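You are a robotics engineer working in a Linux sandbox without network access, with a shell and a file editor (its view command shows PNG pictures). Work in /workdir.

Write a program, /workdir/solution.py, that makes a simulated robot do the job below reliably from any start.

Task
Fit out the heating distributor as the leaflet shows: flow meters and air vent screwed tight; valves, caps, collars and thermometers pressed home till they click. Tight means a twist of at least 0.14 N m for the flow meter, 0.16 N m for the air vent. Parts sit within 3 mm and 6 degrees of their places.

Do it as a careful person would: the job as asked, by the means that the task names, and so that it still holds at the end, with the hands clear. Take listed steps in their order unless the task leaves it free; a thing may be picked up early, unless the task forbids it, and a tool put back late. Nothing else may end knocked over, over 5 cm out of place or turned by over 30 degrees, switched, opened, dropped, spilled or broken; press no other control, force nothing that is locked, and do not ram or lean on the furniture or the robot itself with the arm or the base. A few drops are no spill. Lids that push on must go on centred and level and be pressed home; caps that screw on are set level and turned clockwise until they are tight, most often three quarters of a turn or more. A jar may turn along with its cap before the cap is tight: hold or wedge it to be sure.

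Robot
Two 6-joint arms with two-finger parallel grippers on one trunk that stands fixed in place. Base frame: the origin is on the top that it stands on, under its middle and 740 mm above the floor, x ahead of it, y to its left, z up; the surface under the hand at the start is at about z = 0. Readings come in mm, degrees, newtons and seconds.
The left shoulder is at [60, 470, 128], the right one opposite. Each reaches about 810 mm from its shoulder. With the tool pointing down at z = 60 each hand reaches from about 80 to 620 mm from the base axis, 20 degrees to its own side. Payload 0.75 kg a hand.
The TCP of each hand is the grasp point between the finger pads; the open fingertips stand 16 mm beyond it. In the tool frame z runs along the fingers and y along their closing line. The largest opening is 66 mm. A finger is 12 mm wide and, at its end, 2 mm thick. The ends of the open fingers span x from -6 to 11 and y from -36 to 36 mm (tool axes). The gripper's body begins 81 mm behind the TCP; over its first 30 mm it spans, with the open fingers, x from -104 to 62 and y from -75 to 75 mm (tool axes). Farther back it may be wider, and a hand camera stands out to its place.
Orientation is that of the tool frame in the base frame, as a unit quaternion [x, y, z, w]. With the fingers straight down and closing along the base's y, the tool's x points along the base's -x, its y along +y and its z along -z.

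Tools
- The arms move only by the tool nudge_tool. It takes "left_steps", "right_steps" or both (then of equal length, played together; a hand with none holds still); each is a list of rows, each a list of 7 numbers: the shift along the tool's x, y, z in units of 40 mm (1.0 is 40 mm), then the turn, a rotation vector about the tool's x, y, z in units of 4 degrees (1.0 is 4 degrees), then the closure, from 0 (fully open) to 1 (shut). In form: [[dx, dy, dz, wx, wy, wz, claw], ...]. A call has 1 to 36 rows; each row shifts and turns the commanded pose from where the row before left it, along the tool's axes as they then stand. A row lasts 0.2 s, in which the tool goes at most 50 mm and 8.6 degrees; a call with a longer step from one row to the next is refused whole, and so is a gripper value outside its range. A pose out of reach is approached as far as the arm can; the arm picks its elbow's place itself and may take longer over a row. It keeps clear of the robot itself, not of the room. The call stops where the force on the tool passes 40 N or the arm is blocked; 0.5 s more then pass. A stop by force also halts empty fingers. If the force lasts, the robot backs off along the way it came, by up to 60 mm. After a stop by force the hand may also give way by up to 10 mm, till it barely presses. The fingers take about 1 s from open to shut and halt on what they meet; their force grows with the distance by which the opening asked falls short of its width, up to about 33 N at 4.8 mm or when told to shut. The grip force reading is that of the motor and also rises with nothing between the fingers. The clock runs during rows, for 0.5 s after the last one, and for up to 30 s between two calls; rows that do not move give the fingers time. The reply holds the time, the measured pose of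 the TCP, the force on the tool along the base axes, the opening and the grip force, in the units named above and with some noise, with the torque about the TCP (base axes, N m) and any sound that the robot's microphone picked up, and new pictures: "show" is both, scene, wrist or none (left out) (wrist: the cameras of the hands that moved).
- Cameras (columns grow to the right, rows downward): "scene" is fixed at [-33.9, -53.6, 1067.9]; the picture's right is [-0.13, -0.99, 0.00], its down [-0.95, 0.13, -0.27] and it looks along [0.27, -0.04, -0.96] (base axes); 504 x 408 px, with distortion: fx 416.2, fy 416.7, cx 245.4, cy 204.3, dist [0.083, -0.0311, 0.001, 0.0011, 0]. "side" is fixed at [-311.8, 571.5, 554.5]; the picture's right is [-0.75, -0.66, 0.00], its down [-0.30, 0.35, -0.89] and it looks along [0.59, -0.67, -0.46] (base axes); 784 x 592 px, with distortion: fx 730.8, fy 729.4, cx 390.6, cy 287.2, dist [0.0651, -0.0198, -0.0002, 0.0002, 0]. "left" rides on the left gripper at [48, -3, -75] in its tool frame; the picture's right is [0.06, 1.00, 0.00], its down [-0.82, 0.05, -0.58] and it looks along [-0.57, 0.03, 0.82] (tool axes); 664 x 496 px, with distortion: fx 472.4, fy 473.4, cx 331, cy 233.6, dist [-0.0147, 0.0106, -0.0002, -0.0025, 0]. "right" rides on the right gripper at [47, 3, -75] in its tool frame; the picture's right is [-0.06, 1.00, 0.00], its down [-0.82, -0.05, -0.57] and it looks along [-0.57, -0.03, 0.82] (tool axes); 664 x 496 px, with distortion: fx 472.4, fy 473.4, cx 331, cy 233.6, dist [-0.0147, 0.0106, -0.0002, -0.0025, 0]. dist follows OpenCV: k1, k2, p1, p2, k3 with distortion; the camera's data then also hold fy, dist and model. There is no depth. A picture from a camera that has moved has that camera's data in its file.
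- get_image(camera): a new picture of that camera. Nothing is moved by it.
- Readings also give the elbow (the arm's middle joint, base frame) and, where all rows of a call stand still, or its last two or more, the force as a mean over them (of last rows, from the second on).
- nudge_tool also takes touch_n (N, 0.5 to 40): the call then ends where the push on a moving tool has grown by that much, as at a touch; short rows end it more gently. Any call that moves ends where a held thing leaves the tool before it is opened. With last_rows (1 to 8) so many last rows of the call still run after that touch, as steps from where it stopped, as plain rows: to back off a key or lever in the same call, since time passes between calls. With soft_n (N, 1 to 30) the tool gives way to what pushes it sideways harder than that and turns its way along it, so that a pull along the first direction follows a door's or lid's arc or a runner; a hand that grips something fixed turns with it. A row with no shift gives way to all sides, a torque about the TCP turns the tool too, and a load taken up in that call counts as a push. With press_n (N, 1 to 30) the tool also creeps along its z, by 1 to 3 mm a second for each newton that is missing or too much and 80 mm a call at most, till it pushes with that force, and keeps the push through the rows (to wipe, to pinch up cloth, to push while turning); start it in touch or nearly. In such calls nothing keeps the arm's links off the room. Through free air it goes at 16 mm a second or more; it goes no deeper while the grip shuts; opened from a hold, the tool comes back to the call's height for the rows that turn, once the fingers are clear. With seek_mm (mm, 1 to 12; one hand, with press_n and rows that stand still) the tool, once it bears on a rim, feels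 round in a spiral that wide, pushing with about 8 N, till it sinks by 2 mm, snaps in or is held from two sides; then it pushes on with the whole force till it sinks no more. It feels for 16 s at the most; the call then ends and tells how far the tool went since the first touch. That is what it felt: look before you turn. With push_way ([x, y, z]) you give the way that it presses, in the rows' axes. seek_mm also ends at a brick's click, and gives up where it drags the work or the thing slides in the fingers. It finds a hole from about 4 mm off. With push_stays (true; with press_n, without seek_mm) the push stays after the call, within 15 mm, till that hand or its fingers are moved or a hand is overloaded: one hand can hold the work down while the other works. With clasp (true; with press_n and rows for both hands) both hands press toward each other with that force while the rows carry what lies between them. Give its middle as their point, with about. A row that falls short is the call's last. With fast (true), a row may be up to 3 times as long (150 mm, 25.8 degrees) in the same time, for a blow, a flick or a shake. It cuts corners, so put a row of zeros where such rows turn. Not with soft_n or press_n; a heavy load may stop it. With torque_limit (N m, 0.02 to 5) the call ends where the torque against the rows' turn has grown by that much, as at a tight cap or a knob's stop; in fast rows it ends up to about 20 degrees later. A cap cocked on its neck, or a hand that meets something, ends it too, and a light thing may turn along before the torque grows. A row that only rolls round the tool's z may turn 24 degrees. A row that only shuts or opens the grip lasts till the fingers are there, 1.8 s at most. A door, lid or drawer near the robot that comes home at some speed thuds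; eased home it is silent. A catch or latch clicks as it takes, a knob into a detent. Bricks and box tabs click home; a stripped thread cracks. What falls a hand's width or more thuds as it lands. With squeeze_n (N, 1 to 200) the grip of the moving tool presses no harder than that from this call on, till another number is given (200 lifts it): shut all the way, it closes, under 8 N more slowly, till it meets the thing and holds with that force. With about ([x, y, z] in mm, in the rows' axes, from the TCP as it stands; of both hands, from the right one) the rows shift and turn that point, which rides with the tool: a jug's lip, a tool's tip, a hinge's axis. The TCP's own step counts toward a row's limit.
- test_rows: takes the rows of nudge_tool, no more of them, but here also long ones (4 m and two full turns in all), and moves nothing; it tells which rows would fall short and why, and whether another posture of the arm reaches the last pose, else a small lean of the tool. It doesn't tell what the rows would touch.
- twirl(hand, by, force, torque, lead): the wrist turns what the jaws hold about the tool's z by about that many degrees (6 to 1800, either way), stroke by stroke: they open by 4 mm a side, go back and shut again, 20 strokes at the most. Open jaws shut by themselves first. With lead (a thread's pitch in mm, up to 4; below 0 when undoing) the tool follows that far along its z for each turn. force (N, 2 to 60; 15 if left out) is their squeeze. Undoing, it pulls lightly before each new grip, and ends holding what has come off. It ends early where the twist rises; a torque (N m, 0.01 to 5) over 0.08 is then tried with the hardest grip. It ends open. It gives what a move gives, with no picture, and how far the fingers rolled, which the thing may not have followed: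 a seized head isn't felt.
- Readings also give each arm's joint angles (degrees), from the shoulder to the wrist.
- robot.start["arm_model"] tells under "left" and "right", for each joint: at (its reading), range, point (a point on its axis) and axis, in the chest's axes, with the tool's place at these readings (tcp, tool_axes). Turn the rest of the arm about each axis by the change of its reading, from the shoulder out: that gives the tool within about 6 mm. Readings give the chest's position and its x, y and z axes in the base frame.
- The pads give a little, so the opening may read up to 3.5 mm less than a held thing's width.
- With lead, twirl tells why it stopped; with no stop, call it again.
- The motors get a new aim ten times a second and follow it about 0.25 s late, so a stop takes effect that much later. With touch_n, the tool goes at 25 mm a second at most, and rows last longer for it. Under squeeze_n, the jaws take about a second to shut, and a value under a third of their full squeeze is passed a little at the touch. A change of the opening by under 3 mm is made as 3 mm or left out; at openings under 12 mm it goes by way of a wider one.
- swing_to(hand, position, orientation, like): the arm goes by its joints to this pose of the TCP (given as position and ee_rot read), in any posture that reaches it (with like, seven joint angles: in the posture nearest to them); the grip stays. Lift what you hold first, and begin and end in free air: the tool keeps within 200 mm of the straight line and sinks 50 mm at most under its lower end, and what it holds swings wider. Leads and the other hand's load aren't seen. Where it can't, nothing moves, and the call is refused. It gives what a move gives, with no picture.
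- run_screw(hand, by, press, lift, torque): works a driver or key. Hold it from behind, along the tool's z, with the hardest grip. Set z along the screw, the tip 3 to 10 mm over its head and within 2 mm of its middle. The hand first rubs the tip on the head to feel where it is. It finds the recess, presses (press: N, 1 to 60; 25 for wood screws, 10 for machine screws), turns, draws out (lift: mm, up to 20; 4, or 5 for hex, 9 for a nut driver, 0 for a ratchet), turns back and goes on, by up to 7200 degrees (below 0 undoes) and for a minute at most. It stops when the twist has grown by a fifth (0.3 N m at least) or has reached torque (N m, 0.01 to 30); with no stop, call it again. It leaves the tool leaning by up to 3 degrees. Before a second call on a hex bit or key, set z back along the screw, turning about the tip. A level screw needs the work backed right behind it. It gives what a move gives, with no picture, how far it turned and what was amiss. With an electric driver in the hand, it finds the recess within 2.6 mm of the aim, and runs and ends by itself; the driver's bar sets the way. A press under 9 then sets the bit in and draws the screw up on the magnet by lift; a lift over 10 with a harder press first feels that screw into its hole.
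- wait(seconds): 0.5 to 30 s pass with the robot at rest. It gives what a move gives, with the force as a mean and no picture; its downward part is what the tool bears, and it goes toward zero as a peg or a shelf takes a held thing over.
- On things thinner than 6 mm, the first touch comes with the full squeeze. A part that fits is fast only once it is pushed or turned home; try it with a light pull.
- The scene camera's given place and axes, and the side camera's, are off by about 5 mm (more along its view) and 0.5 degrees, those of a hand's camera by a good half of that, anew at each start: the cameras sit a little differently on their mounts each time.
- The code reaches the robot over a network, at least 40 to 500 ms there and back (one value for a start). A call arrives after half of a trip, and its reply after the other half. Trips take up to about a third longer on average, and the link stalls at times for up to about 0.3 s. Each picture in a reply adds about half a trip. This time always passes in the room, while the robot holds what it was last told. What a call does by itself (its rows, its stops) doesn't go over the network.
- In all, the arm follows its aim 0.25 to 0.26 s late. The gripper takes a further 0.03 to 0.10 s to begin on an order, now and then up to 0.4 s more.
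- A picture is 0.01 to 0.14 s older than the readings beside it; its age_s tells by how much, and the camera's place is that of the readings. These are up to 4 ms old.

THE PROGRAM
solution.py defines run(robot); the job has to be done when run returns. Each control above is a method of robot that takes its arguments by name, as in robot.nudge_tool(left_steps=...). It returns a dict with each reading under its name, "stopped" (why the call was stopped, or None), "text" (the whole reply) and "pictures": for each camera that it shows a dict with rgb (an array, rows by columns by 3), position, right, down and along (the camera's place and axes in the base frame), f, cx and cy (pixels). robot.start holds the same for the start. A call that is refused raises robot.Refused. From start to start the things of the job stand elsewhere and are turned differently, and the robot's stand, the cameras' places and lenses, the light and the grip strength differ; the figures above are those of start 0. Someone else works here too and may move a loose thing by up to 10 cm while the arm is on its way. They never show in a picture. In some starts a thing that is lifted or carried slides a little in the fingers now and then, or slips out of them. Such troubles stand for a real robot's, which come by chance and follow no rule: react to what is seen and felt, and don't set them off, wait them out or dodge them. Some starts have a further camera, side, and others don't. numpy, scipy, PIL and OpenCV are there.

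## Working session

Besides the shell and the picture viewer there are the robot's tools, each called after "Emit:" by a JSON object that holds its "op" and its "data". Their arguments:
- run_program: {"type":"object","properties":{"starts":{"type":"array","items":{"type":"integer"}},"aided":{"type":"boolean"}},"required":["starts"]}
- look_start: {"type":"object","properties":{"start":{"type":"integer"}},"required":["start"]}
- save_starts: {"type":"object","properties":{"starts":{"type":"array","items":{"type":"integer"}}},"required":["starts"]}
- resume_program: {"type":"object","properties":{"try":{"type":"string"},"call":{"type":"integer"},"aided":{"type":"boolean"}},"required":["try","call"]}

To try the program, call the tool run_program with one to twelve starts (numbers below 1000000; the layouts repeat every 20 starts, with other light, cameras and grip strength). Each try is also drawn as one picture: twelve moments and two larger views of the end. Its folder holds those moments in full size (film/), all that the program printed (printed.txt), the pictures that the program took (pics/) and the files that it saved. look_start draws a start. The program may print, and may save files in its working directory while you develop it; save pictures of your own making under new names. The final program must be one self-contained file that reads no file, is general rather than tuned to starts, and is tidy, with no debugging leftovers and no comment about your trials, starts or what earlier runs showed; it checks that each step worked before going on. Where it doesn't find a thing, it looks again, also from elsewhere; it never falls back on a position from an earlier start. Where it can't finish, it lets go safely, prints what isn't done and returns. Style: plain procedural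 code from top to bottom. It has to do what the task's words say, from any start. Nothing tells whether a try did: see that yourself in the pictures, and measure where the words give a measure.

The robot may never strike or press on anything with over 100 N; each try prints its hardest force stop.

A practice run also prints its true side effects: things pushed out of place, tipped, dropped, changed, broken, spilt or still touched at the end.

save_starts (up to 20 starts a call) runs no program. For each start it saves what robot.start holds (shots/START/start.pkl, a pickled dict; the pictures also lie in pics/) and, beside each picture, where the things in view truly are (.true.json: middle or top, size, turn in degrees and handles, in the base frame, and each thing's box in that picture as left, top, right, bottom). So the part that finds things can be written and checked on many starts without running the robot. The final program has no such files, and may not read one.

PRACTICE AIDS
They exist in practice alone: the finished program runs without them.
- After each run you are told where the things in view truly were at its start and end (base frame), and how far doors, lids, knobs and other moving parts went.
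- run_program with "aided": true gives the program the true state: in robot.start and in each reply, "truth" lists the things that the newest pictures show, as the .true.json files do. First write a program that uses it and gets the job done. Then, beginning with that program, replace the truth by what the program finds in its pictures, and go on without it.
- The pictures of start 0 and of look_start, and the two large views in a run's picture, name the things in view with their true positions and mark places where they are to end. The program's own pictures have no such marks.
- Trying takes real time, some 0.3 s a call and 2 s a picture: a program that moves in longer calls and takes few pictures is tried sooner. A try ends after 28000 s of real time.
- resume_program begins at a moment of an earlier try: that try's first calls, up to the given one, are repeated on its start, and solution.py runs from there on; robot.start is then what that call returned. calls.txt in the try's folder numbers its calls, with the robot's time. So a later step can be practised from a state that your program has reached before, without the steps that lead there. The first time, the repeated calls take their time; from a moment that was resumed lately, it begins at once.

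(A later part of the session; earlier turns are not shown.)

```bash
cd /workdir; cat src/a_head.py src/b_geom.py src/c_shapes.py src/d_arm.py
```

```text
"""Fits out the heating distributor in the order of its leaflet.

The hand cameras find the distributor and calibrate both arms against it. Each part is then found,
picked, measured in the fingers, set into its seat, screwed or pressed home, and checked.
Lengths are in mm, forces in N, joint angles in radians and other angles in degrees.
"""
from itertools import product
from types import SimpleNamespace as Record

import cv2
import numpy as np
from scipy.optimize import least_squares
from scipy.spatial import ConvexHull
from scipy.spatial.transform import Rotation

UP = np.array([0.0, 0.0, 1.0])
RANDOM = np.random.default_rng(0)


class Setback(Exception):
    """A step did not go as planned, and is worth another try."""


class Failure(Exception):
    """The job cannot be finished."""


# ---------------------------------------------------------------- poses

def pose(position=(0, 0, 0), turn=(0, 0, 0)):
    """A 4 x 4 pose from a position and a rotation vector."""
    T = np.eye(4)
    T[:3, :3] = cv2.Rodrigues(np.radians(turn, dtype=float))[0]
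    T[:3, 3] = position
    return T


def inverse(T):
    out = np.eye(4)
    out[:3, :3] = T[:3, :3].T
    out[:3, 3] = -T[:3, :3].T @ T[:3, 3]
    return out


def apply(T, points):
    return np.asarray(points) @ T[:3, :3].T + T[:3, 3]


def raised(T, height):
    return pose((0, 0, height)) @ T


def along(T, distance):
    """The pose T shifted along its own z."""
    return T @ pose((0, 0, distance))


def difference(A, B):
    """The shift and the turn, in the outer frame's axes, that lead from pose A to pose B."""
    return np.r_[B[:3, 3] - A[:3, 3], Rotation.from_matrix(B[:3, :3] @ A[:3, :3].T).as_rotvec(degrees=True)]


def moved(T, by):
    """The pose T shifted by by[:3] and turned about its own origin by by[3:], in the outer frame's axes."""
    out = pose(turn=by[3:]) @ T
    out[:3, 3] = T[:3, 3] + by[:3]
    return out


def length(v):
    return np.linalg.norm(v, axis=-1)


def unit(v):
    return v / np.maximum(length(v), 1e-9)[..., None]


def angle_between(a, b):
    return np.degrees(np.arccos(np.clip(a @ b, -1, 1)))


def bearing(v):
    return np.degrees(np.arctan2(v[1], v[0]))


def leaning(position, yaw, tilt):
    """A pose whose z leans from the vertical by tilt toward the direction yaw."""
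    return pose(position, (0, 0, yaw)) @ pose(turn=(0, tilt, 0))


def hand_pose(position, yaw, tilt=0):
    """Fingers down and the camera looking toward yaw; a positive tilt lowers the camera's side."""
    return leaning(position, yaw, 180 - tilt)


def ramp(value, low, high):
    return np.clip((value - low) / (high - low), 0, 1)


# ---------------------------------------------------------------- shapes

PLAIN, BRASS, RED, BLUE, BLACK, WHITE = range(6)


def shape(name, solids, rings, lines=(), marks=()):
    """Solids are upright cylinders (x, y, bottom, top, radius, colour) and marks are flat ones that only
    give a colour. Rings (x, y, z, radius) and lines (two points each) are the edges seen in pictures."""
    solids = np.array(solids, float).reshape(-1, 6)
    return Record(name=name, solids=solids, rings=np.array(rings, float).reshape(-1, 4),
                  lines=np.array(lines, float).reshape(-1, 2, 3),
                  painted=np.vstack([solids, np.reshape(marks, (-1, 6))]))


def turned(name, solids, rings, marks=(), grip=(0, 0)):
    """A shape that is round about its z. It is given from its foot up, and its origin is its middle.
    The fingers take it between the two heights of grip."""
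    half = solids[-1][1] / 2
    solids, marks = ([(0, 0, low - half, high - half, *rest) for low, high, *rest in rows] for rows in (solids, marks))
    made = shape(name, solids, [(0, 0, z - half, radius) for z, radius in rings], marks=marks)
    made.half, made.width, made.grip = half, 2 * made.solids[:, 4].max(), np.subtract(grip, half)
    made.bare, made.nest = made, None
    return made


def thermometer(name, colour):
    return turned(name, [(0, 21.6, 3.7, PLAIN), (21.6, 31.6, 17.9, colour), (31.6, 33, 14, WHITE)],
                  [(0, 3.7), (21.6, 17.9), (31.6, 17.9), (33, 14)], grip=(21.6, 31.6))


def nest(height, radius, bore):
    return turned("nest", [(0, height, radius, BLACK)], [(0, radius), (height, radius), (height, bore)],
                  [(height, height + 0.1, bore, PLAIN)])


def joined(body, part, offset):
    """A shape with a part added to it."""
    shift = np.array([*offset, offset[2], 0, 0])
    marks = np.vstack([body.painted[len(body.solids):], part.painted[len(part.solids):] + shift])
    return shape(body.name, np.vstack([body.solids, part.solids + shift]),
                 np.vstack([body.rings, part.rings + (*offset, 0)]), body.lines, marks)


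def nested(part, ring, lift):
    """A part as it stands in its nest, with its foot that far over the tray."""
    down = ring.half - part.half - lift
    made = shape(part.name, np.vstack([ring.solids + (0, 0, down, down, 0, 0), part.solids]),
                 np.vstack([ring.rings[:2] + (0, 0, down, 0), part.rings]), marks=part.painted[len(part.solids):])
    made.half, made.bare, made.nest = part.half + lift, part, ring
    return made


FLOW_METER = turned("flow meter", [(0, 10, 7.85, BRASS), (10, 22, 13.4, BLACK), (22, 62, 7.5, PLAIN)],
                    [(0, 6.85), (1, 7.85), (10, 7.85), (10, 13.4), (22, 13.4), (22, 7.5), (33, 7.5), (39, 7.5),
                     (45, 7.5), (51, 7.5), (57, 7.5), (62, 7.2)], [(22, 22.1, 13.4, PLAIN)], grip=(10, 22))
AIR_VENT = turned("air vent", [(0, 10, 5.7, BRASS), (10, 20, 9.5, BRASS), (20, 50, 14.9, BRASS), (50, 53, 13, BRASS),
                               (53, 61, 4.45, BLACK)],
                  [(0, 5.7), (20, 14.9), (50, 14.9), (53, 13), (53, 4.45), (61, 4.45)], grip=(27, 50))
COLLAR = turned("collar", [(0, 12, 16.9, RED)], [(0, 16.75), (0, 14), (12, 16.9), (12, 8.1)],
                [(12, 12.1, 8.1, PLAIN), (-0.1, 0, 8.1, PLAIN)], grip=(0.5, 12))
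VALVE = turned("valve insert", [(0, 18, 8.85, BRASS), (18, 28, 11.45, BRASS), (28, 34, 1.95, PLAIN)],
               [(0, 7.7), (5.2, 8.85), (6.7, 8.85), (11.2, 8.85), (12.7, 8.85), (18, 11.45), (28, 11.45), (34, 1.95)],
               grip=(18, 28))
CAP = turned("cap", [(0, 24.7, 16.2, BLUE), (24.7, 27, 14, BLUE)], [(0, 16.2), (0, 13.4), (24.7, 16), (27, 14)],
             grip=(10, 24.7))
RED_THERMOMETER = thermometer("red thermometer", RED)
BLUE_THERMOMETER = thermometer("blue thermometer", BLUE)
for part in (FLOW_METER, AIR_VENT, COLLAR, VALVE, CAP, RED_THERMOMETER, BLUE_THERMOMETER):
    part.tray = "left" if part.name in ("valve insert", "cap", "blue thermometer") else "right"
METER_NEST, VENT_NEST = nest(12, 12.7, 9.2), nest(12, 11, 7.5)
VALVE_NEST, STEM_NEST = nest(8, 13.7, 10.3), nest(22, 8.3, 5)

# The ways in which things rest on a tray: shape, tilt, height of the middle, the colours that give them away,
# and how far the match has to exceed that of a more usual way.
RESTS = [(nested(FLOW_METER, METER_NEST, 2), 0, 33, [BLACK], 0),
         (FLOW_METER, 99, 12, [BRASS, BLACK], 0), (FLOW_METER, 87, 15, [BRASS], 0),
         (FLOW_METER, 74, 19, [BRASS], 0.05), (FLOW_METER, 110, 17, [BRASS], 0.05),
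         (nested(AIR_VENT, VENT_NEST, 2), 0, 33, [BRASS], 0), (AIR_VENT, 90, 15, [BRASS], 0.05),
         (nested(VALVE, VALVE_NEST, 0), 0, 17.5, [BRASS, BLACK], 0), (VALVE, 81, 12, [BRASS], 0),
         (VALVE, 0, 17, [BRASS], 0.05), (VALVE, 150, 16, [BRASS], 0.1),
         (METER_NEST, 0, 6, [BLACK], 0.1), (VALVE_NEST, 0, 4, [BLACK], 0.1),
         (COLLAR, 0, 6, [RED], 0), (COLLAR, 18, 11, [RED], 0.1), (COLLAR, 90, 17, [RED], 0.1),
         (COLLAR, 162, 11, [RED], 0.15), (COLLAR, 180, 6, [RED], 0.08),
         (CAP, 0, 13.5, [BLUE], 0), (CAP, 24, 18, [BLUE], 0.1), (CAP, 90, 16, [BLUE], 0.05),
         (CAP, 156, 18, [BLUE], 0.1), (CAP, 180, 13.5, [BLUE], 0.05)]
for dial, tint in ((RED_THERMOMETER, RED), (BLUE_THERMOMETER, BLUE)):
    RESTS += [(nested(dial, STEM_NEST, 2), 0, 19, [tint], 0), (dial, 56, 12, [tint], 0.05), (dial, 90, 18, [tint], 0.05),
              (dial, 180, 16.5, [tint], 0.2)]

TRAY_FLOOR = 4
TRAY_SIZE = np.array([120, 131])      # from its middle
TRAY_RIMS = np.array([[(-120, -131, 0), (-116.5, 131, 12)], [(116.5, -131, 0), (120, 131, 12)],
                      [(-120, -131, 0), (120, -127.5, 12)], [(-120, 127.5, 0), (120, 131, 12)]])
TRAY_NESTS = {"left": [(0, 0), (0, 78), (0, -78), (70, 0)], "right": [(0, 0), (0, 78), (0, -78), (70, 78), (70, -78)]}

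BAR_TOP = 73
MIDDLE = 85                 # height of the distributor's origin, which lies between its middle sockets
FLOW_BAR, RETURN_BAR = 40, -40
CIRCUITS, WELL_END, VENT_END = (56, 0, -56), 112, -112


def distributor():
    solids, rings, lines, marks = [], [], [], []
    sockets = [(FLOW_BAR, y, 8.5, [(84, 13.45)]) for y in CIRCUITS]
    sockets += [(RETURN_BAR, y, 9.35, [(85.2, 15.9), (90, 13)]) for y in CIRCUITS]
    sockets += [(x, WELL_END, 4.25, [(94, 8.95)]) for x in (FLOW_BAR, RETURN_BAR)]
    sockets += [(FLOW_BAR, VENT_END, 6.4, [(84, 10.9)])]
    for x, y, bore, steps in sockets:
        low = BAR_TOP - MIDDLE
        rings.append((x, y, low, steps[0][1]))
        for top, radius in steps:
            solids.append((x, y, low, top - MIDDLE, radius, BRASS))
            low = top - MIDDLE
            rings.append((x, y, low, radius))
        rings.append((x, y, low, bore))
        marks.append((x, y, low, low + 0.1, bore, PLAIN))
    for x, colour in ((FLOW_BAR, RED), (RETURN_BAR, BLUE)):
        z = BAR_TOP - MIDDLE
        corners = [(x - 8.95, 73.5, z), (x + 8.95, 73.5, z), (x + 8.95, 99.5, z), (x - 8.95, 99.5, z)]
        lines += list(zip(corners, corners[1:] + corners[:1]))
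        marks += [(x, y, z, z + 0.1, 8.7, colour) for y in (82.4, 90.6)]
    return shape("distributor", solids, rings, lines, marks)


DISTRIBUTOR = distributor()

# The hand in the tool frame. A finger is given by sections: z, x from and to, y from and to beyond half the gap.
FINGER = np.array([(17, -1.3, 10.2, 0, 2.2), (0, -8, 13, 1, 9.5), (-31, -20.5, 22, 4, 24.5),
                   (-48, -27, 32, 5, 29), (-72, -20, 23, 7, 28)])
FINGER_EDGES = np.array([[(10.2, 0, 17), (-1.3, 0, 17)], [(-1.3, 0, 17), (-18.4, 4.6, -30)],
                         [(9.9, 5.8, 9), (15.9, 17.9, -20)]])
PALM = np.array([[(-34, -76, -105), (32, 76, -72)], [(32, -14, -112), (62, 14, -67)],
                 [(-115, -24, -145), (-30, 24, -94)], [(-38, -38, -235), (38, 38, -105)]])
WIDEST = 66


def both_sides(points, gap):
    """Points on one finger, placed on both fingers at that opening."""
    points = points + (0, gap / 2, 0)
    return np.concatenate([points, points * (1, -1, 1)])


def thing(kind, at):
    return Record(shape=kind, pose=at)


# ---------------------------------------------------------------- arms

AXES = np.degrees([(0, 0, 1), (0, 1, 0), (0, 1, 0), (0, 0, 1), (0, 1, 0), (0, 0, 1)])
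FRICTION = np.radians([0.14, 0.35, 0.2, 0.12, 0.14, 0.18])   # lag of each joint behind its command
DRAG = np.radians([0, 0.075, 0.055, 0.1, 0.25, 0])           # further lag for each N m of gravity
SAG = np.radians([0, 0.15, 0.045, 0.3, 0.3, 0])              # how far each N m of gravity pulls a joint along
COMPLIANCE = np.radians([0, 0.216, 0.252, 0, 1.54, 0])       # how far a command lies ahead for each N m that it pushes
LOWEST = np.radians([-150, -80, 16, -140, 14, -165])
HIGHEST = np.radians([150, 75, 158, 140, 120, 165])


def make_arm(robot, side):
    model = robot.start["arm_model"][side]
    shoulder, elbow, wrist = np.array(model["point"])[[1, 3, 5]]
    links = [0, length(elbow - shoulder), length(wrist - elbow), 0, length(model["tcp"] - wrist), 0]
    arm = Record(side=side, shoulder=shoulder + robot.start["chest position"], links=links,
                 errors=np.zeros(19), sense=np.zeros(6), claw=0.0, held=None, parked=False, clicks=0)
    read(arm, robot.start)
    arm.aim = arm.q + lead(arm, arm.q)
    picture = robot.start["pictures"][side]
    lens = pose(picture["position"])
    lens[:3, :3] = Rotation.from_matrix(np.transpose([picture[k] for k in ("right", "down", "along")])).as_matrix()
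    arm.drawn_mount = inverse(frames(arm, arm.q)[-1]) @ lens
    return arm


def frames(arm, q):
    """The pose at each joint, from the waist out; the last one is the tool's."""
    T, out = pose(arm.shoulder), []
    for angle, axis, link in zip(q, AXES, arm.links):
        T = T @ pose(turn=axis * angle)
        out.append(T)
        T = T.copy()
        T[:3, 3] += link * T[:3, 2]
    return out


def joints(arm, T):
    """The joint angles that give the tool this pose; a pose out of reach gives a straight elbow."""
    _, upper, fore, _, hand, _ = arm.links
    wrist = T[:3, 3] - hand * T[:3, 2] - arm.shoulder
    span = length(wrist)
    waist = np.arctan2(wrist[1], wrist[0])
    bend = np.arccos(np.clip((span ** 2 - upper ** 2 - fore ** 2) / (2 * upper * fore), -1, 1))
    lean = np.arccos(wrist[2] / span) - np.arctan2(fore * np.sin(bend), upper + fore * np.cos(bend))
    R = leaning((0, 0, 0), np.degrees(waist), np.degrees(lean + bend))[:3, :3].T @ T[:3, :3]
    return np.array([waist, lean, bend, np.arctan2(R[1, 2], R[0, 2]), np.arccos(np.clip(R[2, 2], -1, 1)),
                     np.arctan2(R[2, 1], -R[2, 0])])


def within_limits(q):
    return bool(np.all((q > LOWEST) & (q < HIGHEST)))


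def leverage(links, point):
    """The torque on each joint (N m) of one newton that pulls a point down."""
    return -1e-3 * np.cross(links[np.arange(6), :3, AXES.argmax(1)], point - links[:, :3, 3])[:, 2]


def gravity(arm, q):
    """The torque of the arm's weight on each joint."""
    links = np.array(frames(arm, q))
    return 9.81 * (leverage(links, links[4, :3, 3]) + 0.9 * leverage(links, along(links[5], -90)[:3, 3]))


def lead(arm, q):
    """How far the command has to lie ahead of joints that last moved in the sense arm.sense."""
    load = gravity(arm, q)
    return arm.sense * (FRICTION + DRAG * np.abs(load)) - SAG * load


def misreading(arm, q):
    """True joint angles less those that are read: a fixed part, and a part that grows with the load."""
    return np.radians(arm.errors[:6] + np.r_[0, arm.errors[6:10], 0] * gravity(arm, q))


def tool(arm, q=None):
    """Where the tool truly is at these joint readings."""
    q = arm.q if q is None else q
    return pose(arm.errors[10:13]) @ frames(arm, q + misreading(arm, q))[-1]


def mount(arm):
    """The hand camera's pose in the tool frame."""
    return moved(arm.drawn_mount, arm.errors[13:19])


def readings_for(arm, T):
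    """The joint readings at which the tool truly has this pose."""
    q = joints(arm, pose(-arm.errors[10:13]) @ T)
    return q - misreading(arm, q - misreading(arm, q))


def read(arm, reply):
    T = pose(reply[arm.side + "_position"])
    T[:3, :3] = Rotation.from_quat(reply[arm.side + "_ee_rot"]).as_matrix()
    arm.q, arm.gap = joints(arm, T), reply[arm.side + "_finger_gap"]
    arm.twist = -T[:3, 2] @ reply[arm.side + "_moment"]


def send(robot, arm, steps, **options):
    """Play steps (shift and turn along the tool's axes) with the present closure."""
    rows = [[*map(float, np.divide(step, (40, 40, 40, 4, 4, 4))), arm.claw] for step in steps]
    reply = robot.nudge_tool(**{arm.side + "_steps": rows}, **options)
    read(arm, reply)
    arm.parked = False
    arm.clicks += "snap" in reply.get("heard", "")
    if reply["stopped"]:
        arm.sense = np.zeros(6)
        arm.aim = arm.q + lead(arm, arm.q)
    return reply


def steer(robot, arm, aims, show="none", **options):
    """Command these joint angles one after the other, each in as few rows as it takes."""
    poses = [frames(arm, arm.aim)[-1]]
    for before, aim in zip([arm.aim, *aims], aims):
        step = difference(poses[-1], frames(arm, aim)[-1])
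        rows = int(max(length(step[:3]) / 46, length(step[3:]) / 8)) + 1
        poses += [frames(arm, q)[-1] for q in np.linspace(before, aim, rows + 1)[1:]]
    steps = [difference(np.eye(4), inverse(A) @ B) for A, B in zip(poses, poses[1:])]
    arm.aim = aims[-1]
    for first in range(0, len(steps), 36):
        reply = send(robot, arm, steps[first:first + 36], show=show if first + 36 >= len(steps) else "none", **options)
        if reply["stopped"]:
            break
    return reply


def follow(robot, arm, path, free=True, **options):
    """Lead the joints through these readings. After a move in free air the lag is known anew."""
    aims, before = [], arm.q
    for q in path:
        moving = np.abs(q - before) > np.radians(0.06)
        arm.sense, before = np.where(moving, np.sign(q - before), arm.sense), np.where(moving, q, before)
        aims.append(q + lead(arm, q))
    reply = steer(robot, arm, aims, **options)
    if free and not reply["stopped"]:
        arm.aim = arm.q + lead(arm, arm.q)
    return reply


def relax(robot, arm):
    """Take the strain out of the joints where they stand."""
    arm.sense = np.zeros(6)
    steer(robot, arm, list(np.linspace(arm.aim, arm.q + lead(arm, arm.q), 3)[1:]))


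def joint_line(arm, start, end, pace=26):
    """Evenly turning joints, eased at both ends, with the tool going at most pace mm a row."""
    poses = [frames(arm, q)[-1] for q in np.linspace(start, end, 7)]
    steps = np.array([difference(A, B) for A, B in zip(poses, poses[1:])])
    rows = 6 * max(length(steps[:, :3]).max() / pace, length(steps[:, 3:]).max() / 6.5)
    count = int(np.ceil(rows)) + 2
    speeds = np.minimum(1, (np.minimum(np.arange(count), np.arange(count)[::-1]) + 1) / 3)
    return list(start + (np.cumsum(speeds) / speeds.sum())[:, None] * (end - start))


def straight_line(arm, start, end, pace):
    """The joint readings that take the tool straight from one pose to another."""
    step = difference(start, end)
    count = max(1, int(np.ceil(max(length(step[:3]) / pace, length(step[3:]) / 4))))
    return [readings_for(arm, moved(start, step * (k + 1) / count)) for k in range(count)]


def unhindered(reply):
    if reply["stopped"]:
        raise Setback("the arm was stopped: " + reply["stopped"])
    return reply


def glide(robot, arm, goal, pace=8, **options):
    return unhindered(follow(robot, arm, straight_line(arm, tool(arm), goal, pace), **options))


def run_up(arm, goal, onward):
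    """Readings that end just short of a pose, with each joint's friction taken up for the move that follows."""
    q = readings_for(arm, goal)
    sense = np.where(readings_for(arm, onward) > q - 1e-3, 1, -1)
    return [q - sense * share * np.radians([0.5, 0.4, 0.5, 0.8, 0.8, 0.8]) for share in (1, 0.7, 0.4, 0.4, 0.4)]


def dipped(arm, q, depth):
    """Joint readings with the tool that much lower, by a turn of the shoulder alone."""
    return q + np.eye(6)[1] * depth / length((tool(arm, q)[:3, 3] - arm.shoulder)[:2])


def dip(robot, arm, depth, pace=6):
    arm.aim = arm.q + lead(arm, arm.q)
    path = np.linspace(arm.q, dipped(arm, arm.q, depth), int(abs(depth) / pace) + 3)[1:]
    return unhindered(follow(robot, arm, list(path)))


def open_to(arm, gap):
    """Set the opening that the fingers take in the next move."""
    arm.claw = float(np.clip(1 - gap / WIDEST, 0, 1))


def set_gap(robot, arm, gap, **options):
    open_to(arm, gap)
    return send(robot, arm, np.zeros((1, 6)), **options)
```

```bash
cd /workdir; cat src/e_vision.py src/f_room.py src/g_calib.py
```

```text
# ---------------------------------------------------------------- pictures

FAINT_EDGE = 0.1
BLURS = np.geomspace(4, 1.5, 5)
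NUDGES = np.array([(x, y, 0, 0, 0, 0) for x, y in product(range(-12, 13, 3), repeat=2)], float)
GLARE = 0.8         # how much white counts as brass on a polished part


def look(robot, arm):
    return view_in(arm, send(robot, arm, np.zeros((1, 6)), show="wrist"))


def view_in(arm, reply):
    """The picture of the hand's camera in a reply, with the posture at which it was taken."""
    return make_view(arm, reply["pictures"][arm.side])


def make_view(arm, picture):
    K = np.array([[picture["f"], 0, picture["cx"]], [0, picture.get("fy", picture["f"]), picture["cy"]], [0, 0, 1]])
    lens = np.array(picture.get("dist", np.zeros(5)), float)
    rgb = blurred(cv2.undistort(np.ascontiguousarray(picture["rgb"]), K, lens).astype(np.float32), 0.7) + 14
    opponents = np.float32([(0.33, 0.33, 0.33), (0.65, 0.65, -1.3), (1.3, -1.3, 0)])
    dx, dy = (cv2.Sobel(rgb, cv2.CV_32F, *order, scale=0.25) / blurred(rgb, 5) @ opponents.T for order in ((1, 0), (0, 1)))
    doubled = np.dstack([(dx * dx - dy * dy).sum(2), (2 * dx * dy).sum(2)])      # each edge's direction, as twice its angle
    grain, light = doubled / (length(doubled)[..., None] + FAINT_EDGE ** 2), np.log(rgb).mean(2)
    return Record(arm=arm, q=arm.q, gap=arm.gap, K=K, light=light, dx=dx, dy=dy, colours=colour_maps(rgb, light),
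                  grains=[blurred(grain, blur) for blur in BLURS])


def blurred(image, sigma):
    return cv2.GaussianBlur(image, (0, 0), sigma)


def colour_maps(rgb, light):
    """For each colour, how surely each pixel has it."""
    r, g, b = np.moveaxis(np.log(rgb), 2, 0)
    usual = np.percentile(light, 70)
    colours = np.zeros((6,) + light.shape, np.float32)
    colours[BRASS] = ramp(2 * g - r - b, 0.22, 0.42) * ramp(r - b, 0.3, 0.5)
    colours[RED] = ramp(r - g - np.abs(g - b), 0.2, 0.4)
    colours[BLUE] = ramp(2 * b - r - g, 0.52, 0.78)
    grey = 1 - colours.max(0)
    colours[BLACK] = grey * ramp(usual - light, 0.4, 0.6)
    colours[WHITE] = grey * ramp(light - usual, 0.05, 0.25) * ramp(np.abs(r - b), 0.4, 0.25)
    return colours


def camera(view):
    return tool(view.arm, view.q) @ mount(view.arm)


def project(view, eye, points):
    local = (points - eye[:3, 3]) @ eye[:3, :3]
    return local[..., :2] / np.maximum(local[..., 2:], 1) * view.K[[0, 1], [0, 1]] + view.K[:2, 2]


def sample(image, pixels):
    """The image at these pixels, and zero beyond its border."""
    flat = pixels.reshape(-1, 2).astype(np.float32)
    padded = np.vstack([flat, np.zeros((512 - len(flat) % 512, 2), np.float32)]).reshape(-1, 512, 2)
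    values = cv2.remap(image, padded, None, cv2.INTER_LINEAR)
    return values.reshape(-1, *image.shape[2:])[:len(flat)].reshape(pixels.shape[:-1] + image.shape[2:])


def entries(solids, source, targets, inset=0.0):
    """At what share of the way from the source to each target each solid is entered (inf if it is missed)."""
    way = (targets - source)[:, None] + 1e-9
    offset = source[:2] - solids[:, :2]
    a, b = (way[..., :2] ** 2).sum(-1), (offset * way[..., :2]).sum(-1)
    root = np.sqrt(np.maximum(b * b - a * ((offset ** 2).sum(-1) - (solids[:, 4] - inset) ** 2), 0))
    ends = (solids[:, 2] + inset - source[2]) / way[..., 2], (solids[:, 3] - inset - source[2]) / way[..., 2]
    enter = np.maximum((-b - root) / a, np.minimum(*ends))
    return np.where((np.minimum((-b + root) / a, np.maximum(*ends)) > enter) & (enter > 0), enter, np.inf)


def finger_faces():
    corners = [(x, y, z) for z, x0, x1, y0, y1 in FINGER[:4] for x in (x0, x1) for y in (y0, y1)]
    return ConvexHull(corners).equations


FINGER_FACES = finger_faces()


def in_sight(view, eye, points, things):
    """Which points lie in the picture and behind neither a finger nor one of the things."""
    pixels = project(view, eye, points)
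    seen = np.all((pixels > 6) & (pixels < np.subtract(view.light.shape[::-1], 7)), axis=1)
    for other in things:
        inward = inverse(other.pose)
        shares = entries(other.shape.solids, apply(inward, eye[:3, 3]), apply(inward, points), 0.3)
        seen &= shares.min(1, initial=np.inf) > 1
    to_tool = mount(view.arm) @ inverse(eye)
    for flip in ((1, 1, 1), (1, -1, 1)):
        source, targets = (apply(to_tool, p) * flip - (0, view.gap / 2, 0) for p in (eye[:3, 3], points))
        outside = FINGER_FACES[:, :3] @ source + FINGER_FACES[:, 3] - 0.8
        rate = (targets - source) @ FINGER_FACES[:, :3].T + 1e-9
        crossing = -outside / rate
        seen &= np.where(rate < 0, crossing, 0).max(1) > np.minimum(np.where(rate > 0, crossing, 1).min(1), 1)
    return seen


def outline(item, eye):
    """Points on a thing's edges and on its contour as seen from the eye, and the edges' directions there."""
    source = apply(inverse(item.pose), eye[:3, 3])
    points, ways, lines = [], [], list(item.shape.lines)
    for x, y, z, radius in item.shape.rings:
        angles = np.linspace(0, 2 * np.pi, int(8 + 2.5 * radius), endpoint=False)
        points.append(np.c_[x + radius * np.cos(angles), y + radius * np.sin(angles), np.full_like(angles, z)])
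        ways.append(np.c_[-np.sin(angles), np.cos(angles), 0 * angles])
    for x, y, low, high, radius, _ in item.shape.solids:
        away = source[:2] - (x, y)
        if length(away) > radius and high - low > 3:
            for angle in np.arctan2(away[1], away[0]) + np.arccos(radius / length(away)) * np.array([1, -1]):
                lines.append([(x + radius * np.cos(angle), y + radius * np.sin(angle), z) for z in (low, high)])
    for start, end in np.array(lines).reshape(-1, 2, 3):
        points.append(np.linspace(start, end, int(length(end - start) / 2) + 3)[1:-1])
        ways.append(np.tile(unit(end - start), (len(points[-1]), 1)))
    return apply(item.pose, np.vstack(points)), np.vstack(ways) @ item.pose[:3, :3].T


def visible_edges(view, eye, item, others):
    """The visible edge points of a thing, and the edges' normals in the picture."""
    points, ways = outline(item, eye)
    seen = in_sight(view, eye, points, [item] + others)
    return points[seen], normals(view, eye, points[seen], ways[seen])


def normals(view, eye, points, ways):
    return unit(project(view, eye, points + 0.1 * ways) - project(view, eye, points))[:, ::-1] * (1, -1)


def patches(view, eye, item, others):
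    """Points that show each of a thing's colours, and points just beside it that should not, with weights."""
    inward, painted = inverse(item.pose), item.shape.painted
    source = apply(inward, eye[:3, 3])
    sizes = painted[:, 4] * (2 * painted[:, 4] + painted[:, 3] - painted[:, 2])
    chosen = painted[RANDOM.choice(len(painted), 500, p=sizes / sizes.sum())]
    angles, radii = RANDOM.uniform(0, 2 * np.pi, 500), (chosen[:, 4] + 6) * np.sqrt(RANDOM.random(500))
    targets = np.c_[chosen[:, 0] + radii * np.cos(angles), chosen[:, 1] + radii * np.sin(angles),
                    RANDOM.uniform(chosen[:, 2] - 6, chosen[:, 3] + 6)]
    shares = entries(painted, source, targets)
    hit = np.isfinite(shares.min(1))
    points = apply(item.pose, source + np.where(hit, shares.min(1), 1)[:, None] * (targets - source))
    shown = np.where(hit, painted[shares.argmin(1), 5], PLAIN).astype(int)
    seen = in_sight(view, eye, points, others)
    weights = np.zeros((500, 6), np.float32)
    for colour in set(shown[seen]) - {PLAIN}:
        inside, beside = seen & (shown == colour), seen & ~hit
        share = np.sqrt(inside.sum())
        weights[inside, colour] = share / inside.sum()
        weights[beside, colour] = -0.7 * share / max(beside.sum(), 1)
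    weights /= max(weights[weights > 0].sum(), 1e-6)
    weights[:, WHITE] += GLARE * np.maximum(weights[:, BRASS], 0) * (item.shape.name == "valve insert")
    used = weights.any(1)
    return points[used], weights[used]


def displaced(points, centre, changes):
    """The points under each of many changes of pose about a centre."""
    turns = Rotation.from_rotvec(changes[:, 3:], degrees=True).as_matrix()
    return (points - centre) @ turns.transpose(0, 2, 1) + (centre + changes[:, None, :3])


def colour_match(view, eye, points, weights):
    pixels = project(view, eye, points)
    return sum(sample(view.colours[colour], pixels) @ weights[:, colour]
               for colour in np.flatnonzero(weights.any(0))) + np.zeros(points.shape[:-2])


def hunt(view, item, others, spread, rounds):
    """Move a thing to where colours and edges fit best nearby. The spread is a 6 x 6 root of its covariance."""
    eye, scope = camera(view), spread
    for level in np.linspace(0, len(BLURS) - 1, rounds).round().astype(int):
        changes, centre = np.vstack([np.zeros(6), RANDOM.normal(size=(300, 6)) @ scope.T]), item.pose[:3, 3]
        points, weights = patches(view, eye, item, others)
        scores = colour_match(view, eye, displaced(points, centre, changes), weights)
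        points, across = (part[::2] for part in visible_edges(view, eye, item, others))
        doubled = np.c_[across[:, 0] ** 2 - across[:, 1] ** 2, 2 * across[:, 0] * across[:, 1]]
        found = sample(view.grains[level], project(view, eye, displaced(points, centre, changes)))
        scores += BLURS[level] / 2 * (found * doubled).sum((1, 2)) / (len(points) + 10)
        best = changes[np.argsort(-scores)[:20]]
        item.pose = moved(item.pose, best[:10].mean(0))
        scope = np.linalg.cholesky(0.7 * np.cov(best.T) + 0.25 * scope @ scope.T + 1e-6 * np.eye(6))


def nearest_edges(view, pixels, across, reach):
    """How far along each normal the nearest plain edge lies, and how much that is worth."""
    steps = np.arange(-int(2.5 * reach) - 2, int(2.5 * reach) + 3)
    beside = np.array([-1.5, 0, 1.5])[:, None, None, None] * (across[:, ::-1] * (1, -1))[:, None]
    lines = pixels[:, None] + steps[:, None] * across[:, None] + beside
    slope = length(sample(view.dx, lines).mean(0) * across[:, None, :1] + sample(view.dy, lines).mean(0) * across[:, None, 1:])
    before, here, after = slope[:, :-2], slope[:, 1:-1], slope[:, 2:]
    worth = (here >= before) * (here > after) * here ** 2 / (here ** 2 + FAINT_EDGE ** 2) * (0.7 + 0.3 * here / (here + 0.3))
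    best = np.arange(len(pixels)), (worth * np.exp(-steps[1:-1] ** 2 / (2 * reach ** 2))).argmax(1)
    peak = np.clip(0.5 * (before - after)[best] / np.minimum((before - 2 * here + after)[best], -1e-6), -1, 1)
    offsets = steps[1:-1][best[1]] + peak
    return offsets, worth[best] / (1 + (offsets / (0.6 * reach)) ** 2)


def snap(view, edges, at, expected, spread, reach=3.0):
    """Refine a pose on the edges that edges(eye, pose) gives. The answer holds the pose, how well
    the edges fit (0 to 1), and what the picture tells about the pose."""
    eye, prior = camera(view), np.linalg.inv(spread @ spread.T)
    for width in np.geomspace(reach, 1.5, 8):
        points, across = edges(eye, at)
        pixels = project(view, eye, points)
        offsets, worth = nearest_edges(view, pixels, across, width)
        rates = ((project(view, eye, displaced(points, at[:3, 3], np.eye(6) * 0.01)) - pixels) * across).sum(2) * 100
        information, pull = (rates * worth) @ rates.T / 4, (rates * worth) @ offsets / 4
        at = moved(at, np.linalg.solve(information + prior, pull - prior @ difference(expected, at)))
    return Record(pose=at, quality=worth.sum() / (len(worth) + 3), information=information)


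def fit(view, item, others, expected, spread, reach=3.0):
    return snap(view, lambda eye, at: visible_edges(view, eye, thing(item.shape, at), others), item.pose, expected, spread, reach)


def best_nudge(view, eye, item, others, nudges):
    """How well a thing's colours show, at best, when it is shifted a little; and the pose for that."""
    points, weights = patches(view, eye, item, others)
    scores = colour_match(view, eye, displaced(points, item.pose[:3, 3], nudges), weights)
    return scores.max(), moved(item.pose, nudges[scores.argmax()])


def right_way_round(view, cap, others):
    """A cap's pose, turned end for end if need be: its open end is darker inside than on its rim."""
    eye, angles = camera(view), np.linspace(0, 2 * np.pi, 36, endpoint=False)
    facing = unit(eye[:3, 3] - cap.pose[:3, 3]) @ cap.pose[:3, 2]
    heights = np.full(36, np.sign(facing) * CAP.half)
    rim, inner = (apply(cap.pose, np.c_[r * np.cos(angles), r * np.sin(angles), heights]) for r in (14.6, 10))
    seen = in_sight(view, eye, rim, others) & in_sight(view, eye, inner, others)
    if abs(facing) < 0.42 or seen.sum() < 24:
        return cap.pose
    hollow = np.median((sample(view.light, project(view, eye, rim)) - sample(view.light, project(view, eye, inner)))[seen])
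    return cap.pose @ pose(turn=(180, 0, 0)) if (hollow > 0.27 if facing > 0 else hollow < 0.12) else cap.pose


def refit(view, item, others, spread, tries=6):
    """Find a thing again near where it was, from several guesses. The answer tells whether it is truly there."""
    results = []
    for count in range(tries):
        guess = thing(item.shape, moved(item.pose, spread @ RANDOM.normal(size=6) * (count > 0)))
        hunt(view, guess, others, spread * (0.5 if count else 1), 5)
        found = fit(view, guess, others, item.pose, spread)
        colour = best_nudge(view, camera(view), thing(item.shape, found.pose), others, NUDGES / 12)[0]
        surprise = length(np.linalg.solve(spread, difference(item.pose, found.pose)))
        results.append((found.quality + 0.2 * colour - 0.002 * surprise ** 2, found.pose, found.quality, colour))
    _, item.pose, item.quality, item.colour = max(results, key=lambda result: result[0])
    if item.shape is CAP:
        item.pose = right_way_round(view, item, others)
    colours_hidden = len(patches(view, camera(view), item, others)[0]) == 0
    return item.quality > 0.27 and (item.colour > 0.3 or colours_hidden)


def spread_of(shift, turn, axes=np.eye(4)):
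    """Standard deviations along and about the axes of a pose, as a root of their covariance."""
    return np.kron(np.eye(2), axes[:3, :3]) * np.r_[np.broadcast_to(shift, 3), np.broadcast_to(turn, 3)]


# ---------------------------------------------------------------- keeping clear

# Boxes (low and high corner) that the hands stay out of: round the robot's trunk, behind the trays, and the bars.
ROOM = np.array([[(-200, -70, 0), (70, 70, 900)], [(475, -900, 0), (900, 900, 420)]])
BARS = np.array([[(-60, -156, -90), (60, 156, BAR_TOP - MIDDLE)], [(-80, -100, -90), (80, 100, 6 - MIDDLE)]])
WALL_CORNER = np.array([(435, -900, 0), (900, -445, 900)])       # its y is reckoned from the middle of the bench
LIFTS = [(7, 0), (3, -10), (15, 0), (8, -25), (28, 8), (20, -35), (45, 25), (60, 45)]       # shoulder back, elbow bent
ARM_BASE = shape("arm base", [(0, 0, -128, 90, 115, PLAIN)], [])


def finger_points():
    heights = np.r_[17, 14, 10:-73:-6]
    x0, x1, y0, y1 = (np.interp(-heights, -FINGER[:, 0], column) for column in FINGER.T[1:])
    return np.vstack([np.c_[x0 + share * (x1 - x0), y, heights] for share in np.linspace(0, 1, 4) for y in (y0, y1)])


def palm_points():
    points = []
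    for low, high in PALM:
        grid = np.array(list(product(*(np.linspace(a, b, int((b - a) / 13) + 2) for a, b in zip(low, high)))))
        points.append(grid[np.any((grid == low) | (grid == high), axis=1)])
    return np.vstack(points)


FINGER_POINTS, PALM_POINTS = finger_points(), palm_points()


def rim_points(item, levels=2):
    """Points round each solid of a thing, at so many heights."""
    angles = np.linspace(0, 2 * np.pi, 10, endpoint=False)
    return apply(item.pose, [(x + radius * np.cos(a), y + radius * np.sin(a), z) for x, y, low, high, radius, _
                             in item.shape.solids for z in np.linspace(low, high, levels) for a in angles])


def outside_by(excess):
    return length(np.maximum(excess, 0)) + np.minimum(excess.max(-1), 0)


def box_distance(boxes, points):
    return outside_by(np.maximum(boxes[:, 0] - points[:, None], points[:, None] - boxes[:, 1])).min(1)


def thing_distance(item, points):
    local, solids = apply(inverse(item.pose), points)[:, None], item.shape.solids
    sideways = length(local[..., :2] - solids[:, :2]) - solids[:, 4]
    lengthways = np.maximum(solids[:, 2] - local[..., 2], local[..., 2] - solids[:, 3])
    return outside_by(np.stack([sideways, lengthways], -1)).min(1)


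def floor_at(world, point):
    """The height of the tray or the bench under a point."""
    on_tray = any(np.all(np.abs(apply(inverse(tray), point)[:2]) < TRAY_SIZE) for tray in world.trays.values())
    return TRAY_FLOOR if on_tray else 0


def distance_to_room(world, points, spared=(), floor=TRAY_FLOOR):
    """How far each point is from the nearest obstacle; small things count only nearby."""
    gaps = np.minimum(points[:, 2] - floor, box_distance(np.vstack([ROOM, [WALL_CORNER + (0, world.middle, 0)]]), points))
    for arm in world.arms:
        gaps = np.minimum(gaps, thing_distance(thing(ARM_BASE, pose(arm.shoulder)), points))

    def count(near, distance):
        if near.any():
            gaps[near] = np.minimum(gaps[near], distance(points[near]))

    beside_bars = box_distance(BARS[:1], apply(inverse(world.distributor.pose), points))
    count(beside_bars < 120, lambda some: box_distance(BARS, apply(inverse(world.distributor.pose), some)))
    count(beside_bars < 95, lambda some: thing_distance(world.distributor, some))
    for tray in world.trays.values():
        count(points[:, 2] < 40, lambda some: box_distance(TRAY_RIMS, apply(inverse(tray), some)))
    for item in world.things:
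        if not any(item is other for other in spared):
            count(length(points - item.pose[:3, 3]) < item.shape.half + 45, lambda some: thing_distance(item, some))
    return gaps


def clearance(world, hand, gap, held=None, spared=(), floor=TRAY_FLOOR):
    """The room to spare round the hand and what it holds. Points far from the fingertips need more of it."""
    points = np.vstack([both_sides(FINGER_POINTS, gap), PALM_POINTS] + ([rim_points(held, 4)] if held else []))
    return (distance_to_room(world, apply(hand, points), spared, floor) - 0.04 * np.maximum(-points[:, 2], 0)).min()


def route(world, arm, start, end):
    """A free way by the joints, with the arm lifted and drawn in as much as it needs, or None."""
    def room(q):
        return clearance(world, tool(arm, q), max(arm.gap, WIDEST * (1 - arm.claw)), arm.held)

    def needed(q):
        return min(12, *(margin + 0.1 * length(tool(arm, q)[:3, 3] - point) for point, margin in ends))

    def is_open(first, last):
        return all(room(q) >= needed(q) for q in joint_line(arm, first, last, 14)[1:])

    def detours(q):
        lifts = [q + np.radians([0, -back, bend, 0, 0, 0]) for back, bend in LIFTS]
        return [q] + [lift for lift in lifts if within_limits(lift) and is_open(q, lift)]

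    ends = [(tool(arm, q)[:3, 3], room(q) - 3) for q in (start, end)]
    if is_open(start, end):
        return joint_line(arm, start, end)
    offers = [[start, up, down, end] for up, down in product(detours(start), detours(end))]
    for corners in sorted(offers, key=lambda corners: length(np.diff(corners, axis=0)[:, :3]).sum()):
        if is_open(*corners[1:3]):
            return [q for first, last in zip(corners, corners[1:]) if first is not last for q in joint_line(arm, first, last)]
    return None


def park(robot, world, arm):
    """Take an arm out of the way, over its own side of the bench."""
    if not arm.parked:
        path = route(world, arm, arm.q, readings_for(arm, hand_pose(arm.shoulder + (230, 0, 110), 0)))
        if path is None:
            raise Setback("no free way back")
        unhindered(follow(robot, arm, path))
        arm.parked = True


def make_way(robot, world, arm):
    for other in world.arms:
        if other is not arm:
            park(robot, world, other)


def arrive(robot, world, arm, goal, onward):
    """Travel to a pose, ready to go on toward another, and take a picture there."""
    make_way(robot, world, arm)
    ending = run_up(arm, goal, onward)
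    path = route(world, arm, arm.q, ending[0]) if within_limits(ending[0]) else None
    if path is None:
        raise Setback("no free way")
    return view_in(arm, unhindered(follow(robot, arm, path + ending[1:], show="wrist")))


def strain(arm, hand):
    """How awkward a pose is for the arm: near its full reach, far wound up, or with its wrist nearly straight
    or bent so far that it trembles."""
    q = joints(arm, hand)
    if not within_limits(q):
        return np.inf
    _, _, bend, roll, pitch, twist = np.degrees(q)
    wrist = 3 * ramp(-pitch, -35, -14) ** 2 + ramp(pitch, 60, 90) + (roll / 150) ** 2 + (twist / 170) ** 4
    return 6 * ramp(-bend, -55, -15) ** 2 + wrist


def looking_at(point, distance, yaw, tilt):
    """The hand's pose from which a point shows just beyond the open fingertips."""
    return hand_pose(point, yaw, tilt) @ pose(-np.array((48, 0, -75)) - distance * np.array((-0.47, 0, 0.88)))


def view_from(robot, world, arm, point, distance, turn=0, tilt=0, margin=15):
    """Look at a point, as nearly as is safe with this tilt and this turn from the arm's own direction."""
    make_way(robot, world, arm)
    outward = bearing(point - arm.shoulder)
    offers = [(looking_at(point, distance + back, outward + turn + more_turn, tilt + more_tilt),
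               (more_turn / 40) ** 2 + (more_tilt / 15) ** 2 + back / 20)
              for back, more_turn, more_tilt in product((0, 30, 70), range(-160, 181, 20), range(-30, 31, 10))]
    for cost, hand in sorted(((cost + strain(arm, hand), hand) for hand, cost in offers), key=lambda offer: offer[0]):
        if np.isfinite(cost) and clearance(world, hand, WIDEST, arm.held) > margin:
            path = route(world, arm, arm.q, readings_for(arm, hand))
            if path is not None:
                return view_in(arm, unhindered(follow(robot, arm, path + path[-1:] * 2, show="wrist")))
    raise Setback("no place to look from")


# ---------------------------------------------------------------- calibration

# What is to be expected of an arm's errors: joints, their give under load, the arm's base, the camera's mount.
USUAL_ERRORS = np.r_[[3] * 6, 0.1, 0.2, 0.4, 0.4, [1.5] * 3, [3] * 3, [0.3] * 3]

# The looks at the distributor: how far along it, distance, turn and tilt of the hand, and the room to keep.
CALIBRATION_LOOKS = [(-40, 200, -70, -10, 30), (-30, 190, 40, 10, 25), (40, 190, 0, 25, 20), (-50, 170, 150, -50, 20),
                     (-50, 170, -110, -45, 20), (-60, 170, -60, 35, 20), (-30, 170, 80, -40, 20)]


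def sight_fingers(view):
    """Where the open fingers are before the camera. They are darker than what lies behind them."""
    model = thing(shape("fingers", [], [], both_sides(FINGER_EDGES, view.gap)), tool(view.arm, view.q))
    eye, light = camera(view), blurred(view.light, 2.5)
    points, ways = outline(model, eye)
    across = normals(view, eye, points, ways)
    middles = apply(model.pose, both_sides(np.array([(3, 8, -8)]), view.gap))
    inward = project(view, eye, np.repeat(middles, len(points) // 2, axis=0)) - project(view, eye, points)
    across *= 3 * np.sign((across * inward).sum(1))[:, None]
    shifts = np.mgrid[-8:8.1:0.8, -6:6.1:0.8, -10:10.1:1.25].reshape(3, -1).T @ model.pose[:3, :3].T
    pixels = project(view, eye, points + shifts[:, None])
    contrast = np.tanh(3 * (sample(light, pixels - across) - sample(light, pixels + across))).mean(1)

    def edges(eye, at):
        points, ways = outline(thing(model.shape, at), eye)
        return points, normals(view, eye, points, ways)

    best = pose(shifts[contrast.argmax()]) @ model.pose
    return snap(view, edges, best, best, spread_of(3, 0.2), 4)


def search_distributor(world, view):
    """The best fit of the distributor anywhere near where it is thought to be."""
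    eye, fits = camera(view), []
    model = thing(world.distributor.shape, world.distributor.pose)
    changes = np.array([(x, y, z, 0, 0, yaw) for x, y, z, yaw in
                        product(range(-100, 101, 5), range(-130, 131, 5), (-16, 0, 16), range(-12, 13, 4))], float)
    points, weights = patches(Record(**{**vars(view), "gap": 1e3}), eye, model, [])
    hazy = Record(K=view.K, colours=[blurred(layer, 4) for layer in view.colours])
    scores = np.concatenate([colour_match(hazy, eye, displaced(points, model.pose[:3, 3], batch), weights)
                             for batch in np.array_split(changes, 20)])
    for _ in range(4):
        best = changes[scores.argmax()]
        scores[length(changes[:, :2] - best[:2]) < 25] = -np.inf
        fits.append(sight_distributor(world, view, moved(model.pose, best), spread_of((4, 4, 10), 3)))
    return max(fits, key=lambda found: found.quality)


def sight_distributor(world, view, guess, spread):
    model = thing(world.distributor.shape, guess)
    hunt(view, model, [], spread, 9)
    return fit(view, model, [], model.pose, spread_of(20, 10), 4)


def find_distributor(robot, world, arm):
    """Look for the distributor from well above, and from other places if it does not show."""
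    inward = -np.sign(arm.shoulder[1])
    for x, y, turn in ((0, 0, -20), (0, -60, 20), (0, 70, -20), (-60, 0, 0), (60, 0, -50)):
        point = world.distributor.pose[:3, 3] + (x, y * inward, 0)
        view = view_from(robot, world, arm, point, 270, turn * inward, 10, 50)
        found = search_distributor(world, view)
        if found.quality > 0.45:
            return view, found
    raise Setback("the distributor is not to be seen")


def keep_sighting(world, view, found, of_fingers=False):
    """Keep a pose as the camera saw it, with the weights that it deserves."""
    slack = np.diag([0.1] * 3 + [0.3] * 3 if of_fingers else [0.35] * 3 + [0.1] * 3) ** 2
    covariance = np.linalg.inv(found.information + 1e-6 * np.eye(6)) + slack
    world.sightings.append(Record(arm=view.arm, q=view.q, seen=inverse(camera(view)) @ found.pose, of_fingers=of_fingers,
                                  weights=np.linalg.inv(np.linalg.cholesky(covariance))))


def calibrate(world):
    """Find the arms' errors and the distributor's place that agree best with all sightings."""
    def adopt(values):
        world.arms[0].errors, world.arms[1].errors, (x, y, z, yaw) = np.split(values, (19, 38))
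        world.distributor.pose = pose((x, y, z), (0, 0, yaw))

    def misfit(values):
        adopt(values)
        rows = [values[:38] / np.tile(USUAL_ERRORS, 2), (values[38:] - (300, 0, MIDDLE, 0)) / (50, 80, 0.5, 8)]
        for sighting in world.sightings:
            hand = tool(sighting.arm, sighting.q)
            expected = hand if sighting.of_fingers else world.distributor.pose
            rows.append(sighting.weights @ difference(expected, hand @ mount(sighting.arm) @ sighting.seen))
        return np.concatenate(rows)

    at = world.distributor.pose
    start = np.r_[world.arms[0].errors, world.arms[1].errors, at[:3, 3], bearing(at[:3, 0])]
    answer = least_squares(misfit, start, loss="soft_l1", f_scale=2.5, x_scale="jac", ftol=1e-4)
    adopt(answer.x)
    return np.sqrt(np.mean(answer.fun ** 2))


def calibrate_arms(robot, world):
    """Show each hand camera the distributor and its own fingers from many postures."""
    world.sightings = []
    for arm in world.arms:
        inward = -np.sign(arm.shoulder[1])
        open_to(arm, WIDEST)
        view, found = find_distributor(robot, world, arm)
        if not world.sightings:
            world.distributor.pose = found.pose
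        for count, next_look in enumerate(CALIBRATION_LOOKS + [None], 1):
            fingers = sight_fingers(view)
            if fingers.quality > 0.62:
                keep_sighting(world, view, fingers, of_fingers=True)
            if found.quality > 0.45:
                keep_sighting(world, view, found)
                misfit = calibrate(world)
            if next_look:
                y, distance, turn, tilt, margin = next_look
                point = apply(world.distributor.pose, (0, y * inward, 0))
                view = view_from(robot, world, arm, point, distance, turn * inward, tilt, margin)
                found = sight_distributor(world, view, world.distributor.pose, spread_of(6 / count, 2 / count))
        if sum(sighting.arm is arm and not sighting.of_fingers for sighting in world.sightings) < 6 or misfit > 2:
            raise Setback("the looks at the distributor do not agree")
```

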